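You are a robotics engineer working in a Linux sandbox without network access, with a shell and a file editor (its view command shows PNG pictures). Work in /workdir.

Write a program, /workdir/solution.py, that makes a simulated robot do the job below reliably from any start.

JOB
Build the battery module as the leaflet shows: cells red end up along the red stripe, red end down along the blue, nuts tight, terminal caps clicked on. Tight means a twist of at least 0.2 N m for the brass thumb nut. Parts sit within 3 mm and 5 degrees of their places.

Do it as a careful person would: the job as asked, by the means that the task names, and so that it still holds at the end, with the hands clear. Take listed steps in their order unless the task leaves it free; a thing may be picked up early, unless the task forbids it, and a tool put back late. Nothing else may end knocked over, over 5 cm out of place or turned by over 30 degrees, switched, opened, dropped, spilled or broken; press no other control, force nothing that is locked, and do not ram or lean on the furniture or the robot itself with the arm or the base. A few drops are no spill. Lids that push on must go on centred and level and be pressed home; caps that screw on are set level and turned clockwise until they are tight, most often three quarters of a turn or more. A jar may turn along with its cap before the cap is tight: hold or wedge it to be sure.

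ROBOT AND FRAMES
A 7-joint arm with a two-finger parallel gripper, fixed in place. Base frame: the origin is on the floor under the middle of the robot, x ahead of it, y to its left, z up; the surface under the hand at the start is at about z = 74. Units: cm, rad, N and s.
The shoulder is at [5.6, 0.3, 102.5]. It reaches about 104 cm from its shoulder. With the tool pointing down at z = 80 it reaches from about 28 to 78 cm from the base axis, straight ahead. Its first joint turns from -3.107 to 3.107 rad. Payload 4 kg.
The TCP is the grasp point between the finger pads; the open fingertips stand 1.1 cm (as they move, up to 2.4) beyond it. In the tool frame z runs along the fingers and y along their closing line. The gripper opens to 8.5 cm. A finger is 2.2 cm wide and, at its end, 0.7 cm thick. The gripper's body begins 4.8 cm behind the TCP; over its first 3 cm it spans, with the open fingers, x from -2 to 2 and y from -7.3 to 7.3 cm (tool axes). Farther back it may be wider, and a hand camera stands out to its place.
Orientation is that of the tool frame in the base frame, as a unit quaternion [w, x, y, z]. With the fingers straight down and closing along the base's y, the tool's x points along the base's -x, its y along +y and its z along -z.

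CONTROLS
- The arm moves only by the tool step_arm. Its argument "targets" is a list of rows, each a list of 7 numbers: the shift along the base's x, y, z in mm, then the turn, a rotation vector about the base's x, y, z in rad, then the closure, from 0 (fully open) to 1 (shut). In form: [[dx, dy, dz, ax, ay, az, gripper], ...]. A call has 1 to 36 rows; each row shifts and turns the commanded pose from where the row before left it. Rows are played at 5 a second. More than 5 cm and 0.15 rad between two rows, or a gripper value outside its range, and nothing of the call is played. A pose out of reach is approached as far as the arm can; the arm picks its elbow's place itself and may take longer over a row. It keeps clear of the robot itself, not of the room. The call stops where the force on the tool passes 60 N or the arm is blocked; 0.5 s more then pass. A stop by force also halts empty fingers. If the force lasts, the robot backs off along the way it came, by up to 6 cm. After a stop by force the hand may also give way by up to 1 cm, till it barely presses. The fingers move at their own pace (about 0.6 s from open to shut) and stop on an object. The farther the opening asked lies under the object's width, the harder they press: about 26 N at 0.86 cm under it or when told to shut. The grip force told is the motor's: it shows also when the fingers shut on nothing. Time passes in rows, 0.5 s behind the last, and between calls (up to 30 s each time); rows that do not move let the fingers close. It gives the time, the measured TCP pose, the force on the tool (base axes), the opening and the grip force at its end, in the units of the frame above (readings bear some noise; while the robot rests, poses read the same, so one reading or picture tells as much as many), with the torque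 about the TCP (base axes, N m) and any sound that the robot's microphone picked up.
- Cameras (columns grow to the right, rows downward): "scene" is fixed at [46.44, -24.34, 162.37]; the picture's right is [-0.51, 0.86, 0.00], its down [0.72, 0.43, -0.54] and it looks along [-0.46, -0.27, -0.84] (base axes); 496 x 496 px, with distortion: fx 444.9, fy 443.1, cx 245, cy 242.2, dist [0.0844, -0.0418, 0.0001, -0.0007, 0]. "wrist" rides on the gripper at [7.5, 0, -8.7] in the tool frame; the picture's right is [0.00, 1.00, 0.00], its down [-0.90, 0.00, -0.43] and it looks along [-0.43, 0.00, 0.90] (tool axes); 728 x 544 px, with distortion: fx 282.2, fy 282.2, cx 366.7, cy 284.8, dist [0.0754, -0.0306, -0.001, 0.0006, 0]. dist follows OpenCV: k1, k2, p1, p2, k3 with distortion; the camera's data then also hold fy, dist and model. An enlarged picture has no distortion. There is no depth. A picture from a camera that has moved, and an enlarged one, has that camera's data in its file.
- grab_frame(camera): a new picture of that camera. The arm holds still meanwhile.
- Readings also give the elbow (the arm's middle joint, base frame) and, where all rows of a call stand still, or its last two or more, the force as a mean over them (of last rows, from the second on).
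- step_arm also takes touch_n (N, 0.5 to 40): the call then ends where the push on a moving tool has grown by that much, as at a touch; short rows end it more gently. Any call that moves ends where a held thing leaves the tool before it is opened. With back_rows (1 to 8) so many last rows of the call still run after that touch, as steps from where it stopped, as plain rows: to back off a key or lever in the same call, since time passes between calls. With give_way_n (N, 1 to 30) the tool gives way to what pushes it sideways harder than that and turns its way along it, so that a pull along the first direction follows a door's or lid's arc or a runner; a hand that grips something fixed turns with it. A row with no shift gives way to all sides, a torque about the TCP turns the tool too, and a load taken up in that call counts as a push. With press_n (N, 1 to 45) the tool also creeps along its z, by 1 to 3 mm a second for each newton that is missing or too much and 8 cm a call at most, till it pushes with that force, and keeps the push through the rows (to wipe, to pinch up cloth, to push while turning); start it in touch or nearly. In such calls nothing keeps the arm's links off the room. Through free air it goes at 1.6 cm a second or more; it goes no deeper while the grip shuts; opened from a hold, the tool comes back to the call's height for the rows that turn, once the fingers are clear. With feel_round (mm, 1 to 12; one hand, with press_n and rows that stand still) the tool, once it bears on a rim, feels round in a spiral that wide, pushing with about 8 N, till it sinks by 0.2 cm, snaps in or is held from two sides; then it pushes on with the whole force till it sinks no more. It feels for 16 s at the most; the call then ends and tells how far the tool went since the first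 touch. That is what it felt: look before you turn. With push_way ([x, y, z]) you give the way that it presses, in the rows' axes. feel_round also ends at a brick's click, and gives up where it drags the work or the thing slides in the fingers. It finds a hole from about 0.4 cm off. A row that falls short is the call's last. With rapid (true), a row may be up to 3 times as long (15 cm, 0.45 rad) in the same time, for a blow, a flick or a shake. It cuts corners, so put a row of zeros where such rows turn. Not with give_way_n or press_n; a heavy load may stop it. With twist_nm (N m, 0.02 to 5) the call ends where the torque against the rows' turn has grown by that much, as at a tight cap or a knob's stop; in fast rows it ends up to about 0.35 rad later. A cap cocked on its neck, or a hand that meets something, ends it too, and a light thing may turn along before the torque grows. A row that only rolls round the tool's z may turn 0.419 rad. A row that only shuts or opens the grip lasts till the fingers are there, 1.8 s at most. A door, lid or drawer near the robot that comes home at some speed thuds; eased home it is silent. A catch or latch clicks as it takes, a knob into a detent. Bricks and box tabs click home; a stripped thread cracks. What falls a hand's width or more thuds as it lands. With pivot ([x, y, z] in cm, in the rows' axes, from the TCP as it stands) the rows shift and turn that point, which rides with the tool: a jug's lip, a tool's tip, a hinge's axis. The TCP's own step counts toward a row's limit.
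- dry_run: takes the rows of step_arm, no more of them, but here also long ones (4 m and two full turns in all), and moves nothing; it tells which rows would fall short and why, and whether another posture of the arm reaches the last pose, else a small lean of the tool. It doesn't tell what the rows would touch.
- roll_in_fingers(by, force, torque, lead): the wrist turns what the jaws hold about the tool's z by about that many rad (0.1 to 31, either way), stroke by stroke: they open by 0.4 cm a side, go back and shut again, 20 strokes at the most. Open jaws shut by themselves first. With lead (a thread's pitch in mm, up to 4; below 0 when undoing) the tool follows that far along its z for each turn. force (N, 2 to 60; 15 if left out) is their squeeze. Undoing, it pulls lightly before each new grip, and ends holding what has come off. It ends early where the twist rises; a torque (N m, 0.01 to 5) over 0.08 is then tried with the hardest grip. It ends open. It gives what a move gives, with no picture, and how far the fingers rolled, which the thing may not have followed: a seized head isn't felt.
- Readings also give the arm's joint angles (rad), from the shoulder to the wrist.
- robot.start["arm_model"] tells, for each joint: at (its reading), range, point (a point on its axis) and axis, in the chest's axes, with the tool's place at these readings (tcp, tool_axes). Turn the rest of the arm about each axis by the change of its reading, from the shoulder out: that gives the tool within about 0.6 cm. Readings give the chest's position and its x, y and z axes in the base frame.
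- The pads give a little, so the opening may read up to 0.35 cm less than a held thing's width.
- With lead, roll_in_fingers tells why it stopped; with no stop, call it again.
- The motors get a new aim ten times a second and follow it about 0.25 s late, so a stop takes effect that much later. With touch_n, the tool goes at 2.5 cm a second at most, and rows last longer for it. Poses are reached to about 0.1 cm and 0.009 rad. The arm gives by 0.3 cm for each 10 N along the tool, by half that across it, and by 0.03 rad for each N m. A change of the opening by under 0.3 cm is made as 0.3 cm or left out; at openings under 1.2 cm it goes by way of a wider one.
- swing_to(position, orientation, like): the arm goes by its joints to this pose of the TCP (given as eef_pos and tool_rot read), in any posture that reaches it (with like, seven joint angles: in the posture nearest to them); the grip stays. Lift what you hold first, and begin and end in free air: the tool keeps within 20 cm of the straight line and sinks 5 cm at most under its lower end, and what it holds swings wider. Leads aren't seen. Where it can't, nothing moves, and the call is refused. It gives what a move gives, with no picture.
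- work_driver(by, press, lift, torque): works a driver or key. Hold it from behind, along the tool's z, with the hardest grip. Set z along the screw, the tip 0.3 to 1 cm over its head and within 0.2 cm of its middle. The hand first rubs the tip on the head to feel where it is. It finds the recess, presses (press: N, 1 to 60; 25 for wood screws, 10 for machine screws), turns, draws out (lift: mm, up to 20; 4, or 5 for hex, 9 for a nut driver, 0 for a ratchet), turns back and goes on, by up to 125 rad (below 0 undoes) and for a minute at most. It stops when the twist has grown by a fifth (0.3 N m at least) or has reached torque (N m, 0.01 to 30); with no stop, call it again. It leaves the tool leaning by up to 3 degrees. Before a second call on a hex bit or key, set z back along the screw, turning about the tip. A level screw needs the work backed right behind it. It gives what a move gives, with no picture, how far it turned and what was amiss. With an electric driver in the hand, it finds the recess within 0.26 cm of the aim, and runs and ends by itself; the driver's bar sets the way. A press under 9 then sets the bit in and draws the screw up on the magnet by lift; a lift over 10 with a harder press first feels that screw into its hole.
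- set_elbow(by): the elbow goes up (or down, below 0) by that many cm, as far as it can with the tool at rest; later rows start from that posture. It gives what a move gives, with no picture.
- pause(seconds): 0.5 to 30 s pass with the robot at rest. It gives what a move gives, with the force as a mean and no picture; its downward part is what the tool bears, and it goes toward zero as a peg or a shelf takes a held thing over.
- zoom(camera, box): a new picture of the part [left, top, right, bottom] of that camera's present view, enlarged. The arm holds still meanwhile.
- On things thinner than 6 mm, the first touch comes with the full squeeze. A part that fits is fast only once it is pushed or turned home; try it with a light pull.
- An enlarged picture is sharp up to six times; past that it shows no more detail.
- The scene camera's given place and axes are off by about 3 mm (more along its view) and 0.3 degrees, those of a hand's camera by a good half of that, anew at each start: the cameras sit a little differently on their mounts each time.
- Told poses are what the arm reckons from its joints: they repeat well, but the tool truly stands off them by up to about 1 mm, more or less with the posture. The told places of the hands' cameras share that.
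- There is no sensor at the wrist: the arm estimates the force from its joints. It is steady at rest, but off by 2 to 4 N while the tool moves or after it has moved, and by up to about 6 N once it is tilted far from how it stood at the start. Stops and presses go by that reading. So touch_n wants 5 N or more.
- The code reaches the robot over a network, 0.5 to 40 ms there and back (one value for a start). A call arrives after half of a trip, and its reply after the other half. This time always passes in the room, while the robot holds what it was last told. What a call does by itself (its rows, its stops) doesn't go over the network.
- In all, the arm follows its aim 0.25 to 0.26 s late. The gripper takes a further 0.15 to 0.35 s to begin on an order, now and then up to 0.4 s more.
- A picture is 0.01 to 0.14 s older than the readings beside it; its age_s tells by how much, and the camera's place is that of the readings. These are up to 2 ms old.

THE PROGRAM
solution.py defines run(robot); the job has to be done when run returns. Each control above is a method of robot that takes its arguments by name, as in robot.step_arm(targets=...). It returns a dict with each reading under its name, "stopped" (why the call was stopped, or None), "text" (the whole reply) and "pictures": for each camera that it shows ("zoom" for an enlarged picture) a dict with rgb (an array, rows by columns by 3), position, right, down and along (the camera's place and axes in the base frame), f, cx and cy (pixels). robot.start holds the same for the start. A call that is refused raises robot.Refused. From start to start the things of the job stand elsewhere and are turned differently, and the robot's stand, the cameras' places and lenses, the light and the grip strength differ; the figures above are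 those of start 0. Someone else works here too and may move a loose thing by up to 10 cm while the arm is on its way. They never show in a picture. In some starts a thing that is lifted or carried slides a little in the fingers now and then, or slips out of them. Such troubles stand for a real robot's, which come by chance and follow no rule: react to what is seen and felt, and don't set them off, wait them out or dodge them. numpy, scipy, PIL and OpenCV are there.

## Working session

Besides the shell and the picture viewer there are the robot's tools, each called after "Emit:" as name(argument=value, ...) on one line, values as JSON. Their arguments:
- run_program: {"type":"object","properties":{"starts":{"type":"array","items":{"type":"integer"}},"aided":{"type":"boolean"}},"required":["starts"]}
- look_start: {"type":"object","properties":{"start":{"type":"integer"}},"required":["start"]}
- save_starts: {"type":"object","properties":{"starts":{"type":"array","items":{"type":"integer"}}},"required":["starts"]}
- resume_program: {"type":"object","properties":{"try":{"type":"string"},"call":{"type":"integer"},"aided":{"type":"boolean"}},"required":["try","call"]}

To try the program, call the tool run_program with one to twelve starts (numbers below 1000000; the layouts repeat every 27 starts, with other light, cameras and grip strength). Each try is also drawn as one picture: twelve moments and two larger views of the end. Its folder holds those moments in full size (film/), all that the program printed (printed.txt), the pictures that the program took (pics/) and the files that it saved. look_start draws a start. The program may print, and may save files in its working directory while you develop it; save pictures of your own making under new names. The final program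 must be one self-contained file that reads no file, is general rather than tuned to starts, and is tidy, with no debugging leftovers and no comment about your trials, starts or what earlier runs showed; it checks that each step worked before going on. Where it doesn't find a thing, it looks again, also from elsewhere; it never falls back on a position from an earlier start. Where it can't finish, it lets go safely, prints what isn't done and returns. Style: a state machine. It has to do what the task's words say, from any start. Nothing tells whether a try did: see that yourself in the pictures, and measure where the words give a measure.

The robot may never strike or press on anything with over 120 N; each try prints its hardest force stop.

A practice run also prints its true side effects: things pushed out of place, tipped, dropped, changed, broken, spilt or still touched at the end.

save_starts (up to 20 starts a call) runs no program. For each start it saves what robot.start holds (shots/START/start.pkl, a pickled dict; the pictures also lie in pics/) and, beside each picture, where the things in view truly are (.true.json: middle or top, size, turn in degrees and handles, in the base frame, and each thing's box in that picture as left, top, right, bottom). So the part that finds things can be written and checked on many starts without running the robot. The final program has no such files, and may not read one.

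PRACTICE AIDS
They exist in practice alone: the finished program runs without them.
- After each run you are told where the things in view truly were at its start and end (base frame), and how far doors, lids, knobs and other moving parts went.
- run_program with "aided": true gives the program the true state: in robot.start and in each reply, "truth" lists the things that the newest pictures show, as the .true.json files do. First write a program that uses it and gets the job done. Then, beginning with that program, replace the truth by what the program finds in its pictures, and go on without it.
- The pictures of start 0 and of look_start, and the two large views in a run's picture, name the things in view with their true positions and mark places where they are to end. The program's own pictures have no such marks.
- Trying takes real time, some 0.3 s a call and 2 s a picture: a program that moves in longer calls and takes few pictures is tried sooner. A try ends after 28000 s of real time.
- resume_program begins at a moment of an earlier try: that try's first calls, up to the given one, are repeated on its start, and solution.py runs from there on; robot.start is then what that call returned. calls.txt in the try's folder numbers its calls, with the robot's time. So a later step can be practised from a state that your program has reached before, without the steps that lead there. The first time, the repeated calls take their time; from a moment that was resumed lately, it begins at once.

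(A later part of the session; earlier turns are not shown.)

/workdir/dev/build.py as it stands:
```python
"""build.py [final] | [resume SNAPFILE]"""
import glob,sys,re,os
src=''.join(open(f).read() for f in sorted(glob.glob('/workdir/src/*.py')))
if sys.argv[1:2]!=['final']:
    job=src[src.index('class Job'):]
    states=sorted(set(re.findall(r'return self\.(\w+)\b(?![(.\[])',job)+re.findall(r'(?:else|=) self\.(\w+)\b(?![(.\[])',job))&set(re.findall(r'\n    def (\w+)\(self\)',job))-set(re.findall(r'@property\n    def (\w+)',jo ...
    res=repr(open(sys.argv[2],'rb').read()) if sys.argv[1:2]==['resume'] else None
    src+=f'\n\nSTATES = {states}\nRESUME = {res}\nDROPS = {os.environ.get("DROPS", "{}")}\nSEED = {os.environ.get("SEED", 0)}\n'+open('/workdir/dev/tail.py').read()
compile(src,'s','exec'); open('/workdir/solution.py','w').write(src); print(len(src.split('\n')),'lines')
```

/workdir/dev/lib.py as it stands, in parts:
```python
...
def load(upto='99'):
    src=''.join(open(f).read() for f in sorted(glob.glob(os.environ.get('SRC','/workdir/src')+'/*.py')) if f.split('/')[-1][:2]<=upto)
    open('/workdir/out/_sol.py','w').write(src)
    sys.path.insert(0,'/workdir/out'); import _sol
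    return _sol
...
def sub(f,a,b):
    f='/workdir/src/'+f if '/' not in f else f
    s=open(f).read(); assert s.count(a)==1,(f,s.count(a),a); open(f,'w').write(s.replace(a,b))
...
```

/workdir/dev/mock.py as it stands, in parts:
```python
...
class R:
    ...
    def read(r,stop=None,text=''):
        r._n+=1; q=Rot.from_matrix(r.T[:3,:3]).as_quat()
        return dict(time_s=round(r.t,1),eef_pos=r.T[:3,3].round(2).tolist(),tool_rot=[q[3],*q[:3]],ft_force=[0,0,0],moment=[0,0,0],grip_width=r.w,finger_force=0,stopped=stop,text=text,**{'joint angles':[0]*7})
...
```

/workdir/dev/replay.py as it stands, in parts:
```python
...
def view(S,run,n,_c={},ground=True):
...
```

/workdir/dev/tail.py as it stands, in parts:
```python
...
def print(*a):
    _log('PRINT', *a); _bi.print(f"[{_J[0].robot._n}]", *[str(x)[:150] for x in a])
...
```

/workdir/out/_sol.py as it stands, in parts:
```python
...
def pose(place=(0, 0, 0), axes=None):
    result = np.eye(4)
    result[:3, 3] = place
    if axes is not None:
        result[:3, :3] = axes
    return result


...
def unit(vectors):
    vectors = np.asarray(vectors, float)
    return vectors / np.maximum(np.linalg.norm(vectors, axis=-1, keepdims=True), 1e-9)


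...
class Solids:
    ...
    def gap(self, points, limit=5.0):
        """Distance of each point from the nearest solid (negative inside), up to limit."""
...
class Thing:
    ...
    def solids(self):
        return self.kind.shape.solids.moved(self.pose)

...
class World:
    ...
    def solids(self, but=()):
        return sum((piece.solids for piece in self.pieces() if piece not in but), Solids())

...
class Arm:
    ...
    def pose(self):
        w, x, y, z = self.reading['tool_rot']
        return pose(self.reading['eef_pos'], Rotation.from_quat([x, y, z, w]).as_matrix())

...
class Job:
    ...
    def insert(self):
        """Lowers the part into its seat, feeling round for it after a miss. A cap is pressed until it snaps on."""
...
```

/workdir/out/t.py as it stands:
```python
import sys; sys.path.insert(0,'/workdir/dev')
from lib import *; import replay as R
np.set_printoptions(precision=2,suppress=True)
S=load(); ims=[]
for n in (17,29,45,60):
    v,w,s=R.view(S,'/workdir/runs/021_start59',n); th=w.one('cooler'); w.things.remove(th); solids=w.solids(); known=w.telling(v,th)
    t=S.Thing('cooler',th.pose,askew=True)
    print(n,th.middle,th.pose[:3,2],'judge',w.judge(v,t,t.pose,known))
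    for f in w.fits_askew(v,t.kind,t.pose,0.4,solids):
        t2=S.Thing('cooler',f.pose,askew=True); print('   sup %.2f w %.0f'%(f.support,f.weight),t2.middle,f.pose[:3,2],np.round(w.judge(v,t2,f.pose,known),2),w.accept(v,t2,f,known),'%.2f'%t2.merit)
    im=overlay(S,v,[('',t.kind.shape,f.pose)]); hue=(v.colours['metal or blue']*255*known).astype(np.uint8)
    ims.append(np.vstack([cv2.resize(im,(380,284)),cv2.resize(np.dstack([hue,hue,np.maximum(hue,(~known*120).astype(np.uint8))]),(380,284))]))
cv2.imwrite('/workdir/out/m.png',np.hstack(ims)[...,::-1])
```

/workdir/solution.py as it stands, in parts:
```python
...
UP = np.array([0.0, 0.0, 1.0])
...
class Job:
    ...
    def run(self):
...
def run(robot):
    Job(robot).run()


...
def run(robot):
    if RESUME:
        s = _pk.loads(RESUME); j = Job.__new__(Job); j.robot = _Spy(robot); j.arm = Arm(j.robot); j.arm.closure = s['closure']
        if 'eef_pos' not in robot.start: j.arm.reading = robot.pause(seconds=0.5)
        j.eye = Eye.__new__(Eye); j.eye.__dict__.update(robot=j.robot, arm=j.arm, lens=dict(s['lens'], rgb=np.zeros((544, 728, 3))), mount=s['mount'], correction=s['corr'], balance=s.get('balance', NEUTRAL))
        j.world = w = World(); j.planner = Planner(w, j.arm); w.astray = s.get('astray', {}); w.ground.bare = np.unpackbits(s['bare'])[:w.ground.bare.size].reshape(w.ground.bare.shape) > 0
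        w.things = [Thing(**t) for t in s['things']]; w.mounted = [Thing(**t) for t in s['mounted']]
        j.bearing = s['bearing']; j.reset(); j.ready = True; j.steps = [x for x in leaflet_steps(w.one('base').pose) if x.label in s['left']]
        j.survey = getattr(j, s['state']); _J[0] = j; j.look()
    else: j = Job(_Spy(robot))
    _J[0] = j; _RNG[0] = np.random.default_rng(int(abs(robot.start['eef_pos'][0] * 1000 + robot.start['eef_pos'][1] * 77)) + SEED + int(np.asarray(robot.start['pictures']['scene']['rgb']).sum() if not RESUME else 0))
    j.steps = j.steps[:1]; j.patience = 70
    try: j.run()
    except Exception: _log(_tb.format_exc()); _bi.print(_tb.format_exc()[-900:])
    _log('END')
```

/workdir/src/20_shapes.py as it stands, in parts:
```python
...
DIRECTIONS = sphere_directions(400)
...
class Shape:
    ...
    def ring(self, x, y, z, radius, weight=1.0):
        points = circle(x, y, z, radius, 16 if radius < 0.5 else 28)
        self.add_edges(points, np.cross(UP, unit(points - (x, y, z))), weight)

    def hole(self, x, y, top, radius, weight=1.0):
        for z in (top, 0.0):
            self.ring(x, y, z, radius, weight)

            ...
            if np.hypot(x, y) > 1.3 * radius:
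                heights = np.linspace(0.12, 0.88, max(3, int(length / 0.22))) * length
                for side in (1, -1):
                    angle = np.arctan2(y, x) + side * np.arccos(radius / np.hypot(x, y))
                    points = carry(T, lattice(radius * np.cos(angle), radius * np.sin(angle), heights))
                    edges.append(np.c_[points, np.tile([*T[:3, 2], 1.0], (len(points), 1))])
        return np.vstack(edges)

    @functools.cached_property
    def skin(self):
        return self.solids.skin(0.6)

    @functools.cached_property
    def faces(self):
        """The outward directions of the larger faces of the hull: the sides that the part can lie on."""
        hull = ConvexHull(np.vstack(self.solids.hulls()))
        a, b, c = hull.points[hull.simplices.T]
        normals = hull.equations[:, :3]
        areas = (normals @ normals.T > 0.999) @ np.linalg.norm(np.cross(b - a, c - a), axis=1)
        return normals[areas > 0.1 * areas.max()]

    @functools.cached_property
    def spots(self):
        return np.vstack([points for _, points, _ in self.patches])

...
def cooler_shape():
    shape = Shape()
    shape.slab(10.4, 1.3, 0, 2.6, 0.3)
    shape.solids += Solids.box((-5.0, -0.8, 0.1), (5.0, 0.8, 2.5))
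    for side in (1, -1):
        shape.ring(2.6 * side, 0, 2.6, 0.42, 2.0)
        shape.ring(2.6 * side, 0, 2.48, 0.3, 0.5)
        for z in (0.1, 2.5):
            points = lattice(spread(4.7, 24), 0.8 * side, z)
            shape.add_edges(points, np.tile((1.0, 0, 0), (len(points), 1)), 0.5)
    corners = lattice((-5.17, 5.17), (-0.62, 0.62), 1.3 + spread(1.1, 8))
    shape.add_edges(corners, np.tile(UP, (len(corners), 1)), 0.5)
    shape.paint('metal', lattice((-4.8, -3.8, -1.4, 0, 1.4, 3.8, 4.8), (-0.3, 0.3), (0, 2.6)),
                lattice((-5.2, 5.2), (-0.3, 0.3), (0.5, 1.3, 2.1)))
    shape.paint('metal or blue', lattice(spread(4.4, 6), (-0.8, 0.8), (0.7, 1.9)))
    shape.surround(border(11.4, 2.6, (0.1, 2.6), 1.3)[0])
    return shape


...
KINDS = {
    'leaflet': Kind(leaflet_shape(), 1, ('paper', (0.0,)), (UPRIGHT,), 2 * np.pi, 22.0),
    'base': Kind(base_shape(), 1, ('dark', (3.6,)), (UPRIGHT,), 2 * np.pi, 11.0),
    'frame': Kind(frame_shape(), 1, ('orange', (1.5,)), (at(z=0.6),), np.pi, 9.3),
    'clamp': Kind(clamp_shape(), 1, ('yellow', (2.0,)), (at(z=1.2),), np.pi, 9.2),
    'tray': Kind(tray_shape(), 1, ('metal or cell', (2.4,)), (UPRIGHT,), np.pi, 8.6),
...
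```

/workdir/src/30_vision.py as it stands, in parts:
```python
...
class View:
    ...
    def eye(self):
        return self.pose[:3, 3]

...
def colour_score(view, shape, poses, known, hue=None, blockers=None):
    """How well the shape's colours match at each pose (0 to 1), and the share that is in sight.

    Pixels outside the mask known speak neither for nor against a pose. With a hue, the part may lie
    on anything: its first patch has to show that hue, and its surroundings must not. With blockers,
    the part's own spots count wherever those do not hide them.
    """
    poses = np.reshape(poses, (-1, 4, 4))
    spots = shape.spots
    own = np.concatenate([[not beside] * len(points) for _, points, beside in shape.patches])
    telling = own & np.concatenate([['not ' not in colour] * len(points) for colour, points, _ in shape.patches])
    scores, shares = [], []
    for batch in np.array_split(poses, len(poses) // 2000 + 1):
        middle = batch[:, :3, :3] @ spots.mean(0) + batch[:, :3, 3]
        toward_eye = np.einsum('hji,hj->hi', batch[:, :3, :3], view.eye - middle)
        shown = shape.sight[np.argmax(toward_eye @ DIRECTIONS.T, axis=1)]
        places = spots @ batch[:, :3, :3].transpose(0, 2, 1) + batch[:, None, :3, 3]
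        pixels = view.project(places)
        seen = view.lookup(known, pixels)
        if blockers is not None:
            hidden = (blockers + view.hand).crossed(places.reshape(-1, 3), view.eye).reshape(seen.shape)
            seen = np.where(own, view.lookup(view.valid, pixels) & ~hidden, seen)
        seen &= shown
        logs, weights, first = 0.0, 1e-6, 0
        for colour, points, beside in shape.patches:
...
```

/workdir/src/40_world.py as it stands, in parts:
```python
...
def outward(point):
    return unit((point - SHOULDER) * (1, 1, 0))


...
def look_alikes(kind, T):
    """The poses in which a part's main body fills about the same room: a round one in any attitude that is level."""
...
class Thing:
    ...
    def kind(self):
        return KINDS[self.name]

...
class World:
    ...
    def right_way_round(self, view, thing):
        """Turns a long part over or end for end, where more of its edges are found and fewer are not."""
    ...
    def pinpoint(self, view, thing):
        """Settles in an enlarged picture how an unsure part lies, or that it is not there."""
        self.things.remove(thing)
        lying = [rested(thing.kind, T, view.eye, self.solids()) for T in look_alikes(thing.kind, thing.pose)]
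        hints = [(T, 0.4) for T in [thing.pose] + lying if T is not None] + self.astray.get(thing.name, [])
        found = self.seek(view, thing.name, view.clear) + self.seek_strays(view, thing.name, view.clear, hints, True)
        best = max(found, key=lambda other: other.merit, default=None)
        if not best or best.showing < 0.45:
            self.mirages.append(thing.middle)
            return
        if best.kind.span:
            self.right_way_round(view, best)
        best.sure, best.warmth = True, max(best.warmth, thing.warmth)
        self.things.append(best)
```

View /workdir/out/m.png

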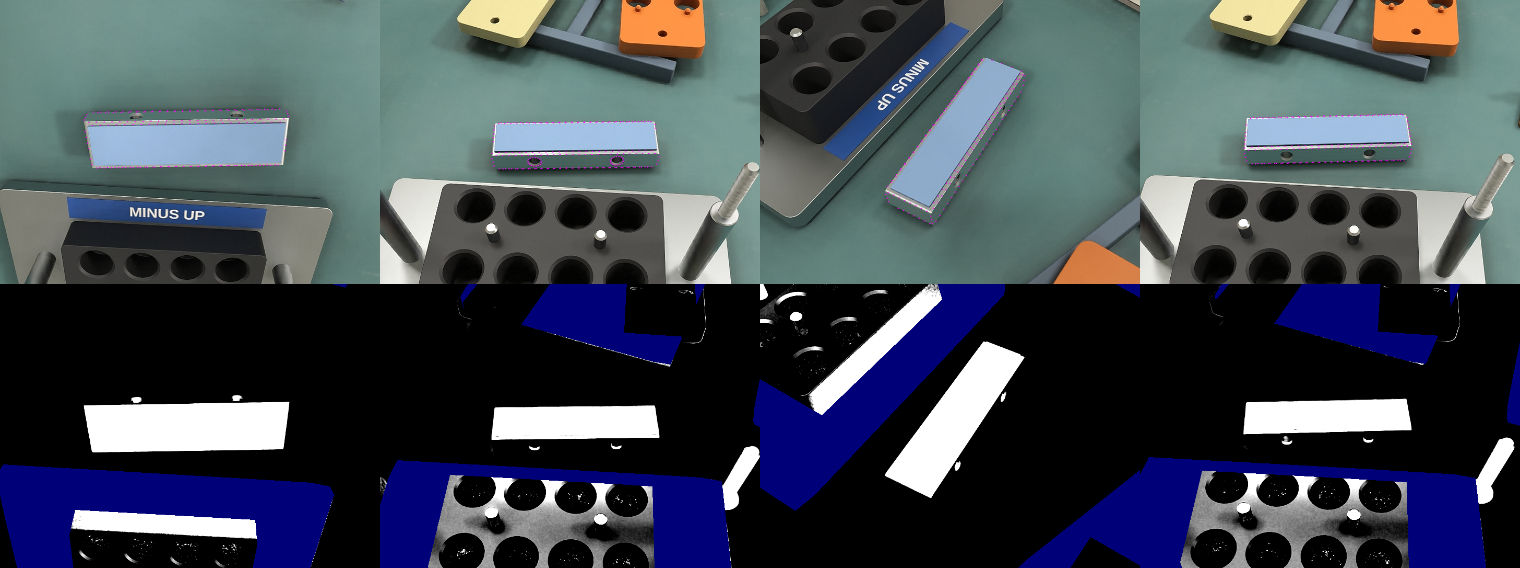

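```bash
cd /workdir && python - <<'E'
import sys; sys.path.insert(0,'dev')
from lib import *
sub('20_shapes.py','''        shape.ring(2.6 * side, 0, 2.6, 0.42, 2.0)
''','''        shape.hole(2.6 * side, 0, 2.6, 0.42, 2.0)
''')
sub('20_shapes.py','''    @functools.cached_property
    def sight(self):''','''    @functools.cached_property
    def mirrors(self):
        """Which spots are of polished metal, and the surface's normal at those."""
        shiny = np.concatenate([[colour in ('metal', 'bar')] * len(points) for colour, points, _ in self.patches])
        ahead, behind = (self.solids.gap(self.spots[:, None] + step * np.eye(3)) for step in (0.2, -0.2))
        return shiny, unit(ahead - behind)

    @functools.cached_property
    def sight(self):''')
sub('30_vision.py','''        toward_eye = np.einsum('hji,hj->hi', batch[:, :3, :3], view.eye - middle)
        shown = shape.sight[np.argmax(toward_eye @ DIRECTIONS.T, axis=1)]
''','''        toward_eye, up = np.einsum('hji,hj->hi', batch[:, :3, :3], unit(view.eye - middle)), batch[:, 2, :3]
        mirrors_table = 2 * (toward_eye @ normals.T) * (up @ normals.T) < (toward_eye * up).sum(1, keepdims=True)
        shown = shape.sight[np.argmax(toward_eye @ DIRECTIONS.T, axis=1)] & ~(shiny & mirrors_table)
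''')
sub('30_vision.py',"    spots = shape.spots\n","    spots, (shiny, normals) = shape.spots, shape.mirrors\n")
sub('30_vision.py','''    Pixels outside the mask known speak neither for nor against a pose. With a hue, the part may lie
    on anything: its first patch has to show that hue, and its surroundings must not. With blockers,
    the part's own spots count wherever those do not hide them.
''','''    Pixels outside the mask known speak neither for nor against a pose, nor does metal that mirrors the
    table. With a hue, the part may lie on anything: its first patch has to show that hue, and its
    surroundings must not. With blockers, the part's own spots count wherever those do not hide them.
''')
S=load()
import numpy as np
for k in ('cooler','bar','base','tray'):
    sh,n=S.KINDS[k].shape.mirrors; print(k,np.unique(n[sh].round(1),axis=0).tolist())
E
python out/t.py; python dev/t_pins.py 021_start59:17:cooler 021_start59:29:cooler 021_start59:45:cooler 020_start59:38:cooler 59:66:cooler 63:28:cooler 55:282:bar 55:293:bar 55:304:bar 55:326:bar 56:333:bar 56:348:bar 56:424:bar 56:455:bar 56:467:bar
```

```text
cooler [[-1.0, 0.0, 0.0], [0.0, 0.0, -1.0], [0.0, 0.0, 1.0], [1.0, 0.0, 0.0]]
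bar [[0.0, -1.0, -0.0], [0.0, 0.0, -1.0], [0.0, 0.0, 1.0], [0.0, 1.0, -0.0]]
base [[0.0, 0.0, 1.0]]
tray [[0.0, 0.0, 1.0]]
17 [ 67.04 -18.4   74.74] [-0.24  0.97  0.02] judge (np.float64(0.9757128267594233), np.float64(1.0))
   sup 0.78 w 141 [ 67.17 -18.44  74.86] [-0.25  0.97 -0.01] [0.98 1.  ] True 2.06
   sup 0.79 w 142 [ 67.17 -18.44  74.86] [-0.25  0.97 -0.01] [1.01 1.  ] True 2.09
   sup 0.57 w 152 [ 66.67 -18.63  74.99] [-0.22  0.97 -0.08] [0.95 1.  ] True 1.62
29 [ 67.5  -18.38  75.17] [-0.24  0.97  0.02] judge (np.float64(0.9892043135877836), np.float64(1.0))
   sup 0.61 w 176 [ 67.89 -18.4   74.78] [-0.25  0.97 -0.  ] [0.95 1.  ] True 1.85
   sup 0.62 w 172 [ 67.89 -18.38  74.81] [-0.25  0.97 -0.  ] [0.94 1.  ] True 1.87
   sup 0.92 w 175 [ 67.18 -18.55  74.81] [-0.25  0.97 -0.  ] [1. 1.] True 2.21
45 [ 67.04 -18.51  75.06] [-0.24  0.97 -0.02] judge (np.float64(1.0248469440773669), np.float64(1.0))
   sup 0.78 w 150 [ 67.18 -18.42  74.86] [-0.25  0.97 -0.01] [1.02 1.  ] True 2.10
   sup 0.78 w 151 [ 67.19 -18.41  74.85] [-0.25  0.97 -0.01] [1.02 1.  ] True 2.10
   sup 0.69 w 145 [ 67.17 -18.43  74.88] [-0.25  0.97 -0.03] [1.02 1.  ] True 2.01
60 [ 67.28 -18.72  74.8 ] [ 0.27 -0.96  0.01] judge (np.float64(0.99555456217501), np.float64(1.0))
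   sup 0.92 w 157 [ 67.31 -18.85  74.8 ] [ 0.26 -0.96  0.  ] [1. 1.] True 2.21
   sup 0.92 w 156 [ 67.31 -18.85  74.8 ] [ 0.26 -0.96  0.  ] [1. 1.] True 2.21
   sup 0.92 w 157 [ 67.31 -18.85  74.8 ] [ 0.26 -0.96  0.  ] [1. 1.] True 2.21
021_start59:17:cooler 14s [ 67.2 -18.4  74.8] z[ 0.25 -0.97  0.01] x[-0.97 -0.25  0.  ] askew True m 2.08 sup 0.79
021_start59:29:cooler 15s [ 67.2 -18.6  74.8] z[-0.25  0.97 -0.  ] x[-0.97 -0.25 -0.  ] askew True m 2.22 sup 0.92
021_start59:45:cooler 13s [ 67.2 -18.4  74.9] z[ 0.25 -0.97  0.01] x[-0.97 -0.25 -0.  ] askew True m 2.10 sup 0.78
020_start59:38:cooler 6s [ 49.7 -46.   79.3] z[-1.    0.08  0.04] x[ 0.04 -0.    1.  ] askew True m 2.15 sup 0.88
59:66:cooler 12s [ 67.  -13.8  76.5] z[ 0.   -0.01  1.  ] x[-0.99 -0.16  0.  ] askew True m 1.95 sup 0.73
63:28:cooler 13s [ 16.3 -73.   75.3] z[-0. -0.  1.] x[-1.    0.08 -0.  ] askew False m 2.31 sup 0.92
55:282:bar 21s [70.5 -3.6 74.8] z[-0.97  0.2  -0.15] x[ 0.2   0.98 -0.01] askew True m 2.14 sup 0.82
55:293:bar 19s [70.5 -3.7 74.8] z[-0.97  0.18 -0.17] x[0.19 0.98 0.01] askew True m 2.08 sup 0.80
55:304:bar 23s [70.7 -3.6 74.8] z[-0.97  0.2  -0.16] x[ 0.2   0.98 -0.  ] askew True m 2.15 sup 0.83
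55:326:bar 18s [70.3 -3.7 74.8] z[-0.97  0.19 -0.18] x[0.19 0.98 0.01] askew True m 2.00 sup 0.81
56:333:bar 17s [ 29.5 -43.9  74.8] z[ 0.11 -0.99  0.04] x[-0.99 -0.11 -0.  ] askew True m 2.00 sup 0.81
56:348:bar 15s MIRAGE
56:424:bar 14s [ 29.5 -43.9  74.8] z[ 0.07 -0.98 -0.16] x[-1.   -0.07  0.01] askew True m 1.97 sup 0.73
56:455:bar 15s [ 29.7 -45.   74.9] z[ 0.16 -0.97 -0.16] x[-0.99 -0.16 -0.02] askew True m 1.99 sup 0.76
56:467:bar 19s [ 29.9 -45.2  74.9] z[ 0.09 -0.94 -0.33] x[-0.99 -0.1   0.03] askew True m 2.08 sup 0.87
```

```bash
cd /workdir && python - <<'E'
import sys; sys.path.insert(0,'dev')
from lib import *
sub('40_world.py','''        if best.kind.span:
            self.right_way_round(view, best)
''','''        if best.name == 'cooler':       # it is the same either way up
            best.pose = max(look_alikes(best.kind, best.pose), key=lambda T: T[:3, 2] @ (2 * UP - outward(best.middle)))
        elif best.kind.span:
            self.right_way_round(view, best)
''')
E
python dev/build.py resume runs/019_start59/snap0026.pkl && python - <<'E'
s=open('solution.py').read()
s=s.replace("    try: j.run()\n","    j.steps = j.steps[:1]; j.patience = 70\n    try: j.run()\n")
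open('solution.py','w').write(s)
E
```

```text
2955 lines
```

Emit:
resume_program(try="019_start59", call=25)

```text
start 59: the program ran to its end; ended at 216 s after 74 calls; force stops 0; side effects: none; picture: runs/022_start59/film.png
truly, at the start (base frame, cm): module base middle [66.7, -9.9, 79.0], turned -171.0 degrees; cooling plate middle [70.8, 22.3, 75.3], turned -63.0 degrees; upper cell frame middle [64.3, -36.2, 76.8], turned -82.0 degrees; clamp plate middle [74.2, -35.0, 75.6], turned -99.0 degrees; round battery cell middle [63.4, 12.6, 77.6], turned -106.0 degrees; round battery cell middle [62.4, 9.2, 77.6], turned -106.0 degrees; round battery cell middle [61.5, 5.7, 77.6], turned -106.0 degrees; round battery cell middle [42.0, 12.4, 77.2], turned -74.0 degrees; round battery cell middle [68.1, 11.3, 77.6], turned -106.0 degrees; round battery cell middle [67.1, 7.8, 77.6], turned -106.0 degrees; round battery cell middle [66.1, 4.4, 77.6], turned -106.0 degrees; round battery cell middle [65.1, 0.9, 77.6], turned -106.0 degrees; nickel bus bar middle [45.5, -17.8, 75.3], turned 9.0 degrees; copper bus bar middle [53.8, -29.1, 75.3], turned -96.0 degrees; red terminal cap middle [43.2, -26.0, 74.8], turned -162.0 degrees; black terminal cap middle [49.8, -4.8, 74.8], turned -86.0 degrees
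truly, at the end (base frame, cm): module base middle [66.7, -9.9, 79.0], turned -171.0 degrees; cooling plate middle [66.7, -9.9, 78.9], turned -171.0 degrees; upper cell frame middle [64.3, -36.2, 76.8], turned -82.0 degrees; clamp plate middle [74.2, -35.0, 75.6], turned -99.0 degrees; round battery cell middle [63.4, 12.6, 77.6], turned -106.0 degrees; round battery cell middle [62.4, 9.2, 77.6], turned -106.0 degrees; round battery cell middle [61.5, 5.7, 77.6], turned -106.0 degrees; round battery cell middle [42.0, 12.4, 77.2], turned -74.0 degrees; round battery cell middle [68.1, 11.3, 77.6], turned -106.0 degrees; round battery cell middle [67.1, 7.8, 77.6], turned -106.0 degrees; round battery cell middle [66.1, 4.4, 77.6], turned -106.0 degrees; round battery cell middle [65.1, 0.9, 77.6], turned -106.0 degrees; nickel bus bar middle [45.5, -17.8, 75.3], turned 9.0 degrees; copper bus bar middle [53.8, -29.1, 75.3], turned -96.0 degrees; red terminal cap middle [43.2, -26.0, 74.8], turned -162.0 degrees; black terminal cap middle [49.8, -4.8, 74.8], turned -86.0 degrees
[75] The module is built.
```

```bash
cd /workdir && grep -v "   fit\|  [0-9]*r \[\|STATE choose\|STATE approach" runs/022_start59/log.txt | cut -c1-190 | head -70
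```

```text
[2 42s]    update 2 3.8s gone [] new [] missing {'cell': 1} cooler[ 67.1 -14.4  76.5]A?z[-0. -0.  1.]m2.26
[2 42s] STATE examine cooling plate
[4 48s]    update 4 3.7s gone [] new [] missing {'cell': 1} cooler[ 67.1 -14.5  76.5]A?z[-0. -0.  1.]m2.26
[5 48s]    pinpoint 5 5.4s cooler ['[ 67.06 -14.49  76.56] askew True z[0.   0.01 1.  ] x[ 0.99  0.11 -0.01] merit 2.21 sup 0.94']
[5 48s] STATE make_room cooling plate
[5 48s] STATE drag cooling plate
[14 70s]    update 14 3.8s gone [] new ['cooler[ 66.7 -18.5]'] missing {'cell': 1} cooler[ 66.7 -18.5  74.8]A?z[ 0.19 -0.98 -0.03]m2.28
[14 70s] STATE examine cooling plate
[16 78s]    update 16 4.4s gone [] new ['cell[41.9 12.6]'] missing {} cooler[ 66.9 -18.5  74.7]A?z[ 0.19 -0.98 -0.  ]m2.27
[17 78s]    pinpoint 17 6.0s cooler ['[ 66.85 -18.52  74.82] askew True z[-0.19  0.98 -0.01] x[-0.98 -0.19  0.  ] merit 2.08 sup 0.76']
[19 94s]    update 19 1.2s gone [] new [] missing {} cooler[ 66.9 -18.5  74.8]Az[-0.19  0.98 -0.01]m2.37
[19 94s] STATE take cooling plate
[19 94s]    plan cooler to [ 42.2 -43.5  79.2] side [-1.  0.  0.] cost 14.76 w 2.6 open 4.0 z [ 0.56  0.1  -0.82] way [0. 0. 1.] c [4.03 0.16 1.3 ]
[25 104s] STATE set_down cooling plate
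[25 104s]    plan cooler to [ 42.2 -43.5  79.2] side [-1.  0.  0.] cost 14.76 w 2.6 open 4.0 z [ 0.56  0.1  -0.82] way [0. 0. 1.] c [4.03 0.16 1.3 ]
[27 110s]    update 27 1.0s gone [] new [] missing {}
[33 119s]    update 33 2.1s gone [] new [] missing {} cooler[ 41.  -42.9  79.2]A?z[-0.93  0.37 -0.  ]m2.38
[33 119s] STATE examine cooling plate
[35 125s]    update 35 2.6s gone [] new [] missing {} cooler[ 40.9 -43.2  79.2]A?z[-0.92  0.4  -0.01]m2.37
[36 125s]    pinpoint 36 2.9s cooler ['[ 40.68 -42.97  79.3 ] askew True z[-0.93  0.36  0.05] x[ 0.05 -0.01  1.  ] merit 2.18 sup 0.90']
[38 137s]    update 38 1.6s gone [] new [] missing {} cooler[ 40.7 -43.   79.3]Az[-0.93  0.36  0.05]m2.18
[38 137s] STATE take cooling plate
[38 137s]    plan cooler to [ 42. -48.  74.] side [-0. -0. -1.] cost 10.21 w 1.6 open 3.0 z [ 0.53 -0.21 -0.82] way [0. 0. 1.] c [3.93 0.   1.69]
[44 147s] STATE set_down cooling plate
[44 147s]    plan cooler to [ 42. -48.  74.] side [-0. -0. -1.] cost 10.21 w 1.6 open 3.0 z [ 0.53 -0.21 -0.82] way [0. 0. 1.] c [3.93 0.   1.69]
[46 153s]    update 46 0.9s gone [] new [] missing {}
[52 162s]    update 52 2.6s gone [] new [] missing {} cooler[ 42.  -48.1  75.3]?z[ 0. -0.  1.]m2.27
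[52 162s] STATE examine cooling plate
[54 171s]    update 54 3.0s gone [] new [] missing {} cooler[ 42.  -48.1  75.3]?z[ 0. -0.  1.]m2.27
[55 171s]    pinpoint 55 5.2s cooler ['[ 41.98 -48.04  75.3 ] askew False z[ 0. -0.  1.] x[0.8 0.6 0. ] merit 2.09 sup 0.71']
[57 184s]    update 57 1.0s gone [] new [] missing {}
[57 184s] STATE take cooling plate
[57 184s]    plan cooler mounts cost 1.05 w 1.6 open 3.0 z [-0.  0. -1.] way [0. 0. 1.] c [0.  0.  1.6]
[63 192s] STATE bring cooling plate
[65 200s]    update 65 1.4s gone [] new [] missing {}
[65 200s] STATE align cooling plate
[69 206s] STATE insert cooling plate
[70 208s] STATE release cooling plate
[70 208s]    left 0.08 in hand [-0.059  0.028  3.087] [-0.003 -0.004 -1.   ]
[71 210s] STATE verify cooling plate
[74 213s]    update 74 1.3s gone [] new [] missing {}
[74 213s] STATE finish 
[75 216s] PRINT The module is built.
[75 216s] END
```

```bash
cd /workdir && rm -rf out/src_023 && cp -r src out/src_023 && timeout 500 python dev/mock.py 2 2>&1 | tail -4 | cut -c1-200; DROPS="{'cell':0.05,'cooling':0.1,'upper':0.15,'copper':0.15,'nickel':0.15,'clamp':0.15,'first nut':0.15,'second nut':0.15,'red cap':0.15,'black cap':0.15}" SEED=7 python dev/build.py
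```

```text
[401] The module is built.
2 calls 401 sim 475 cpu 55
2955 lines
```

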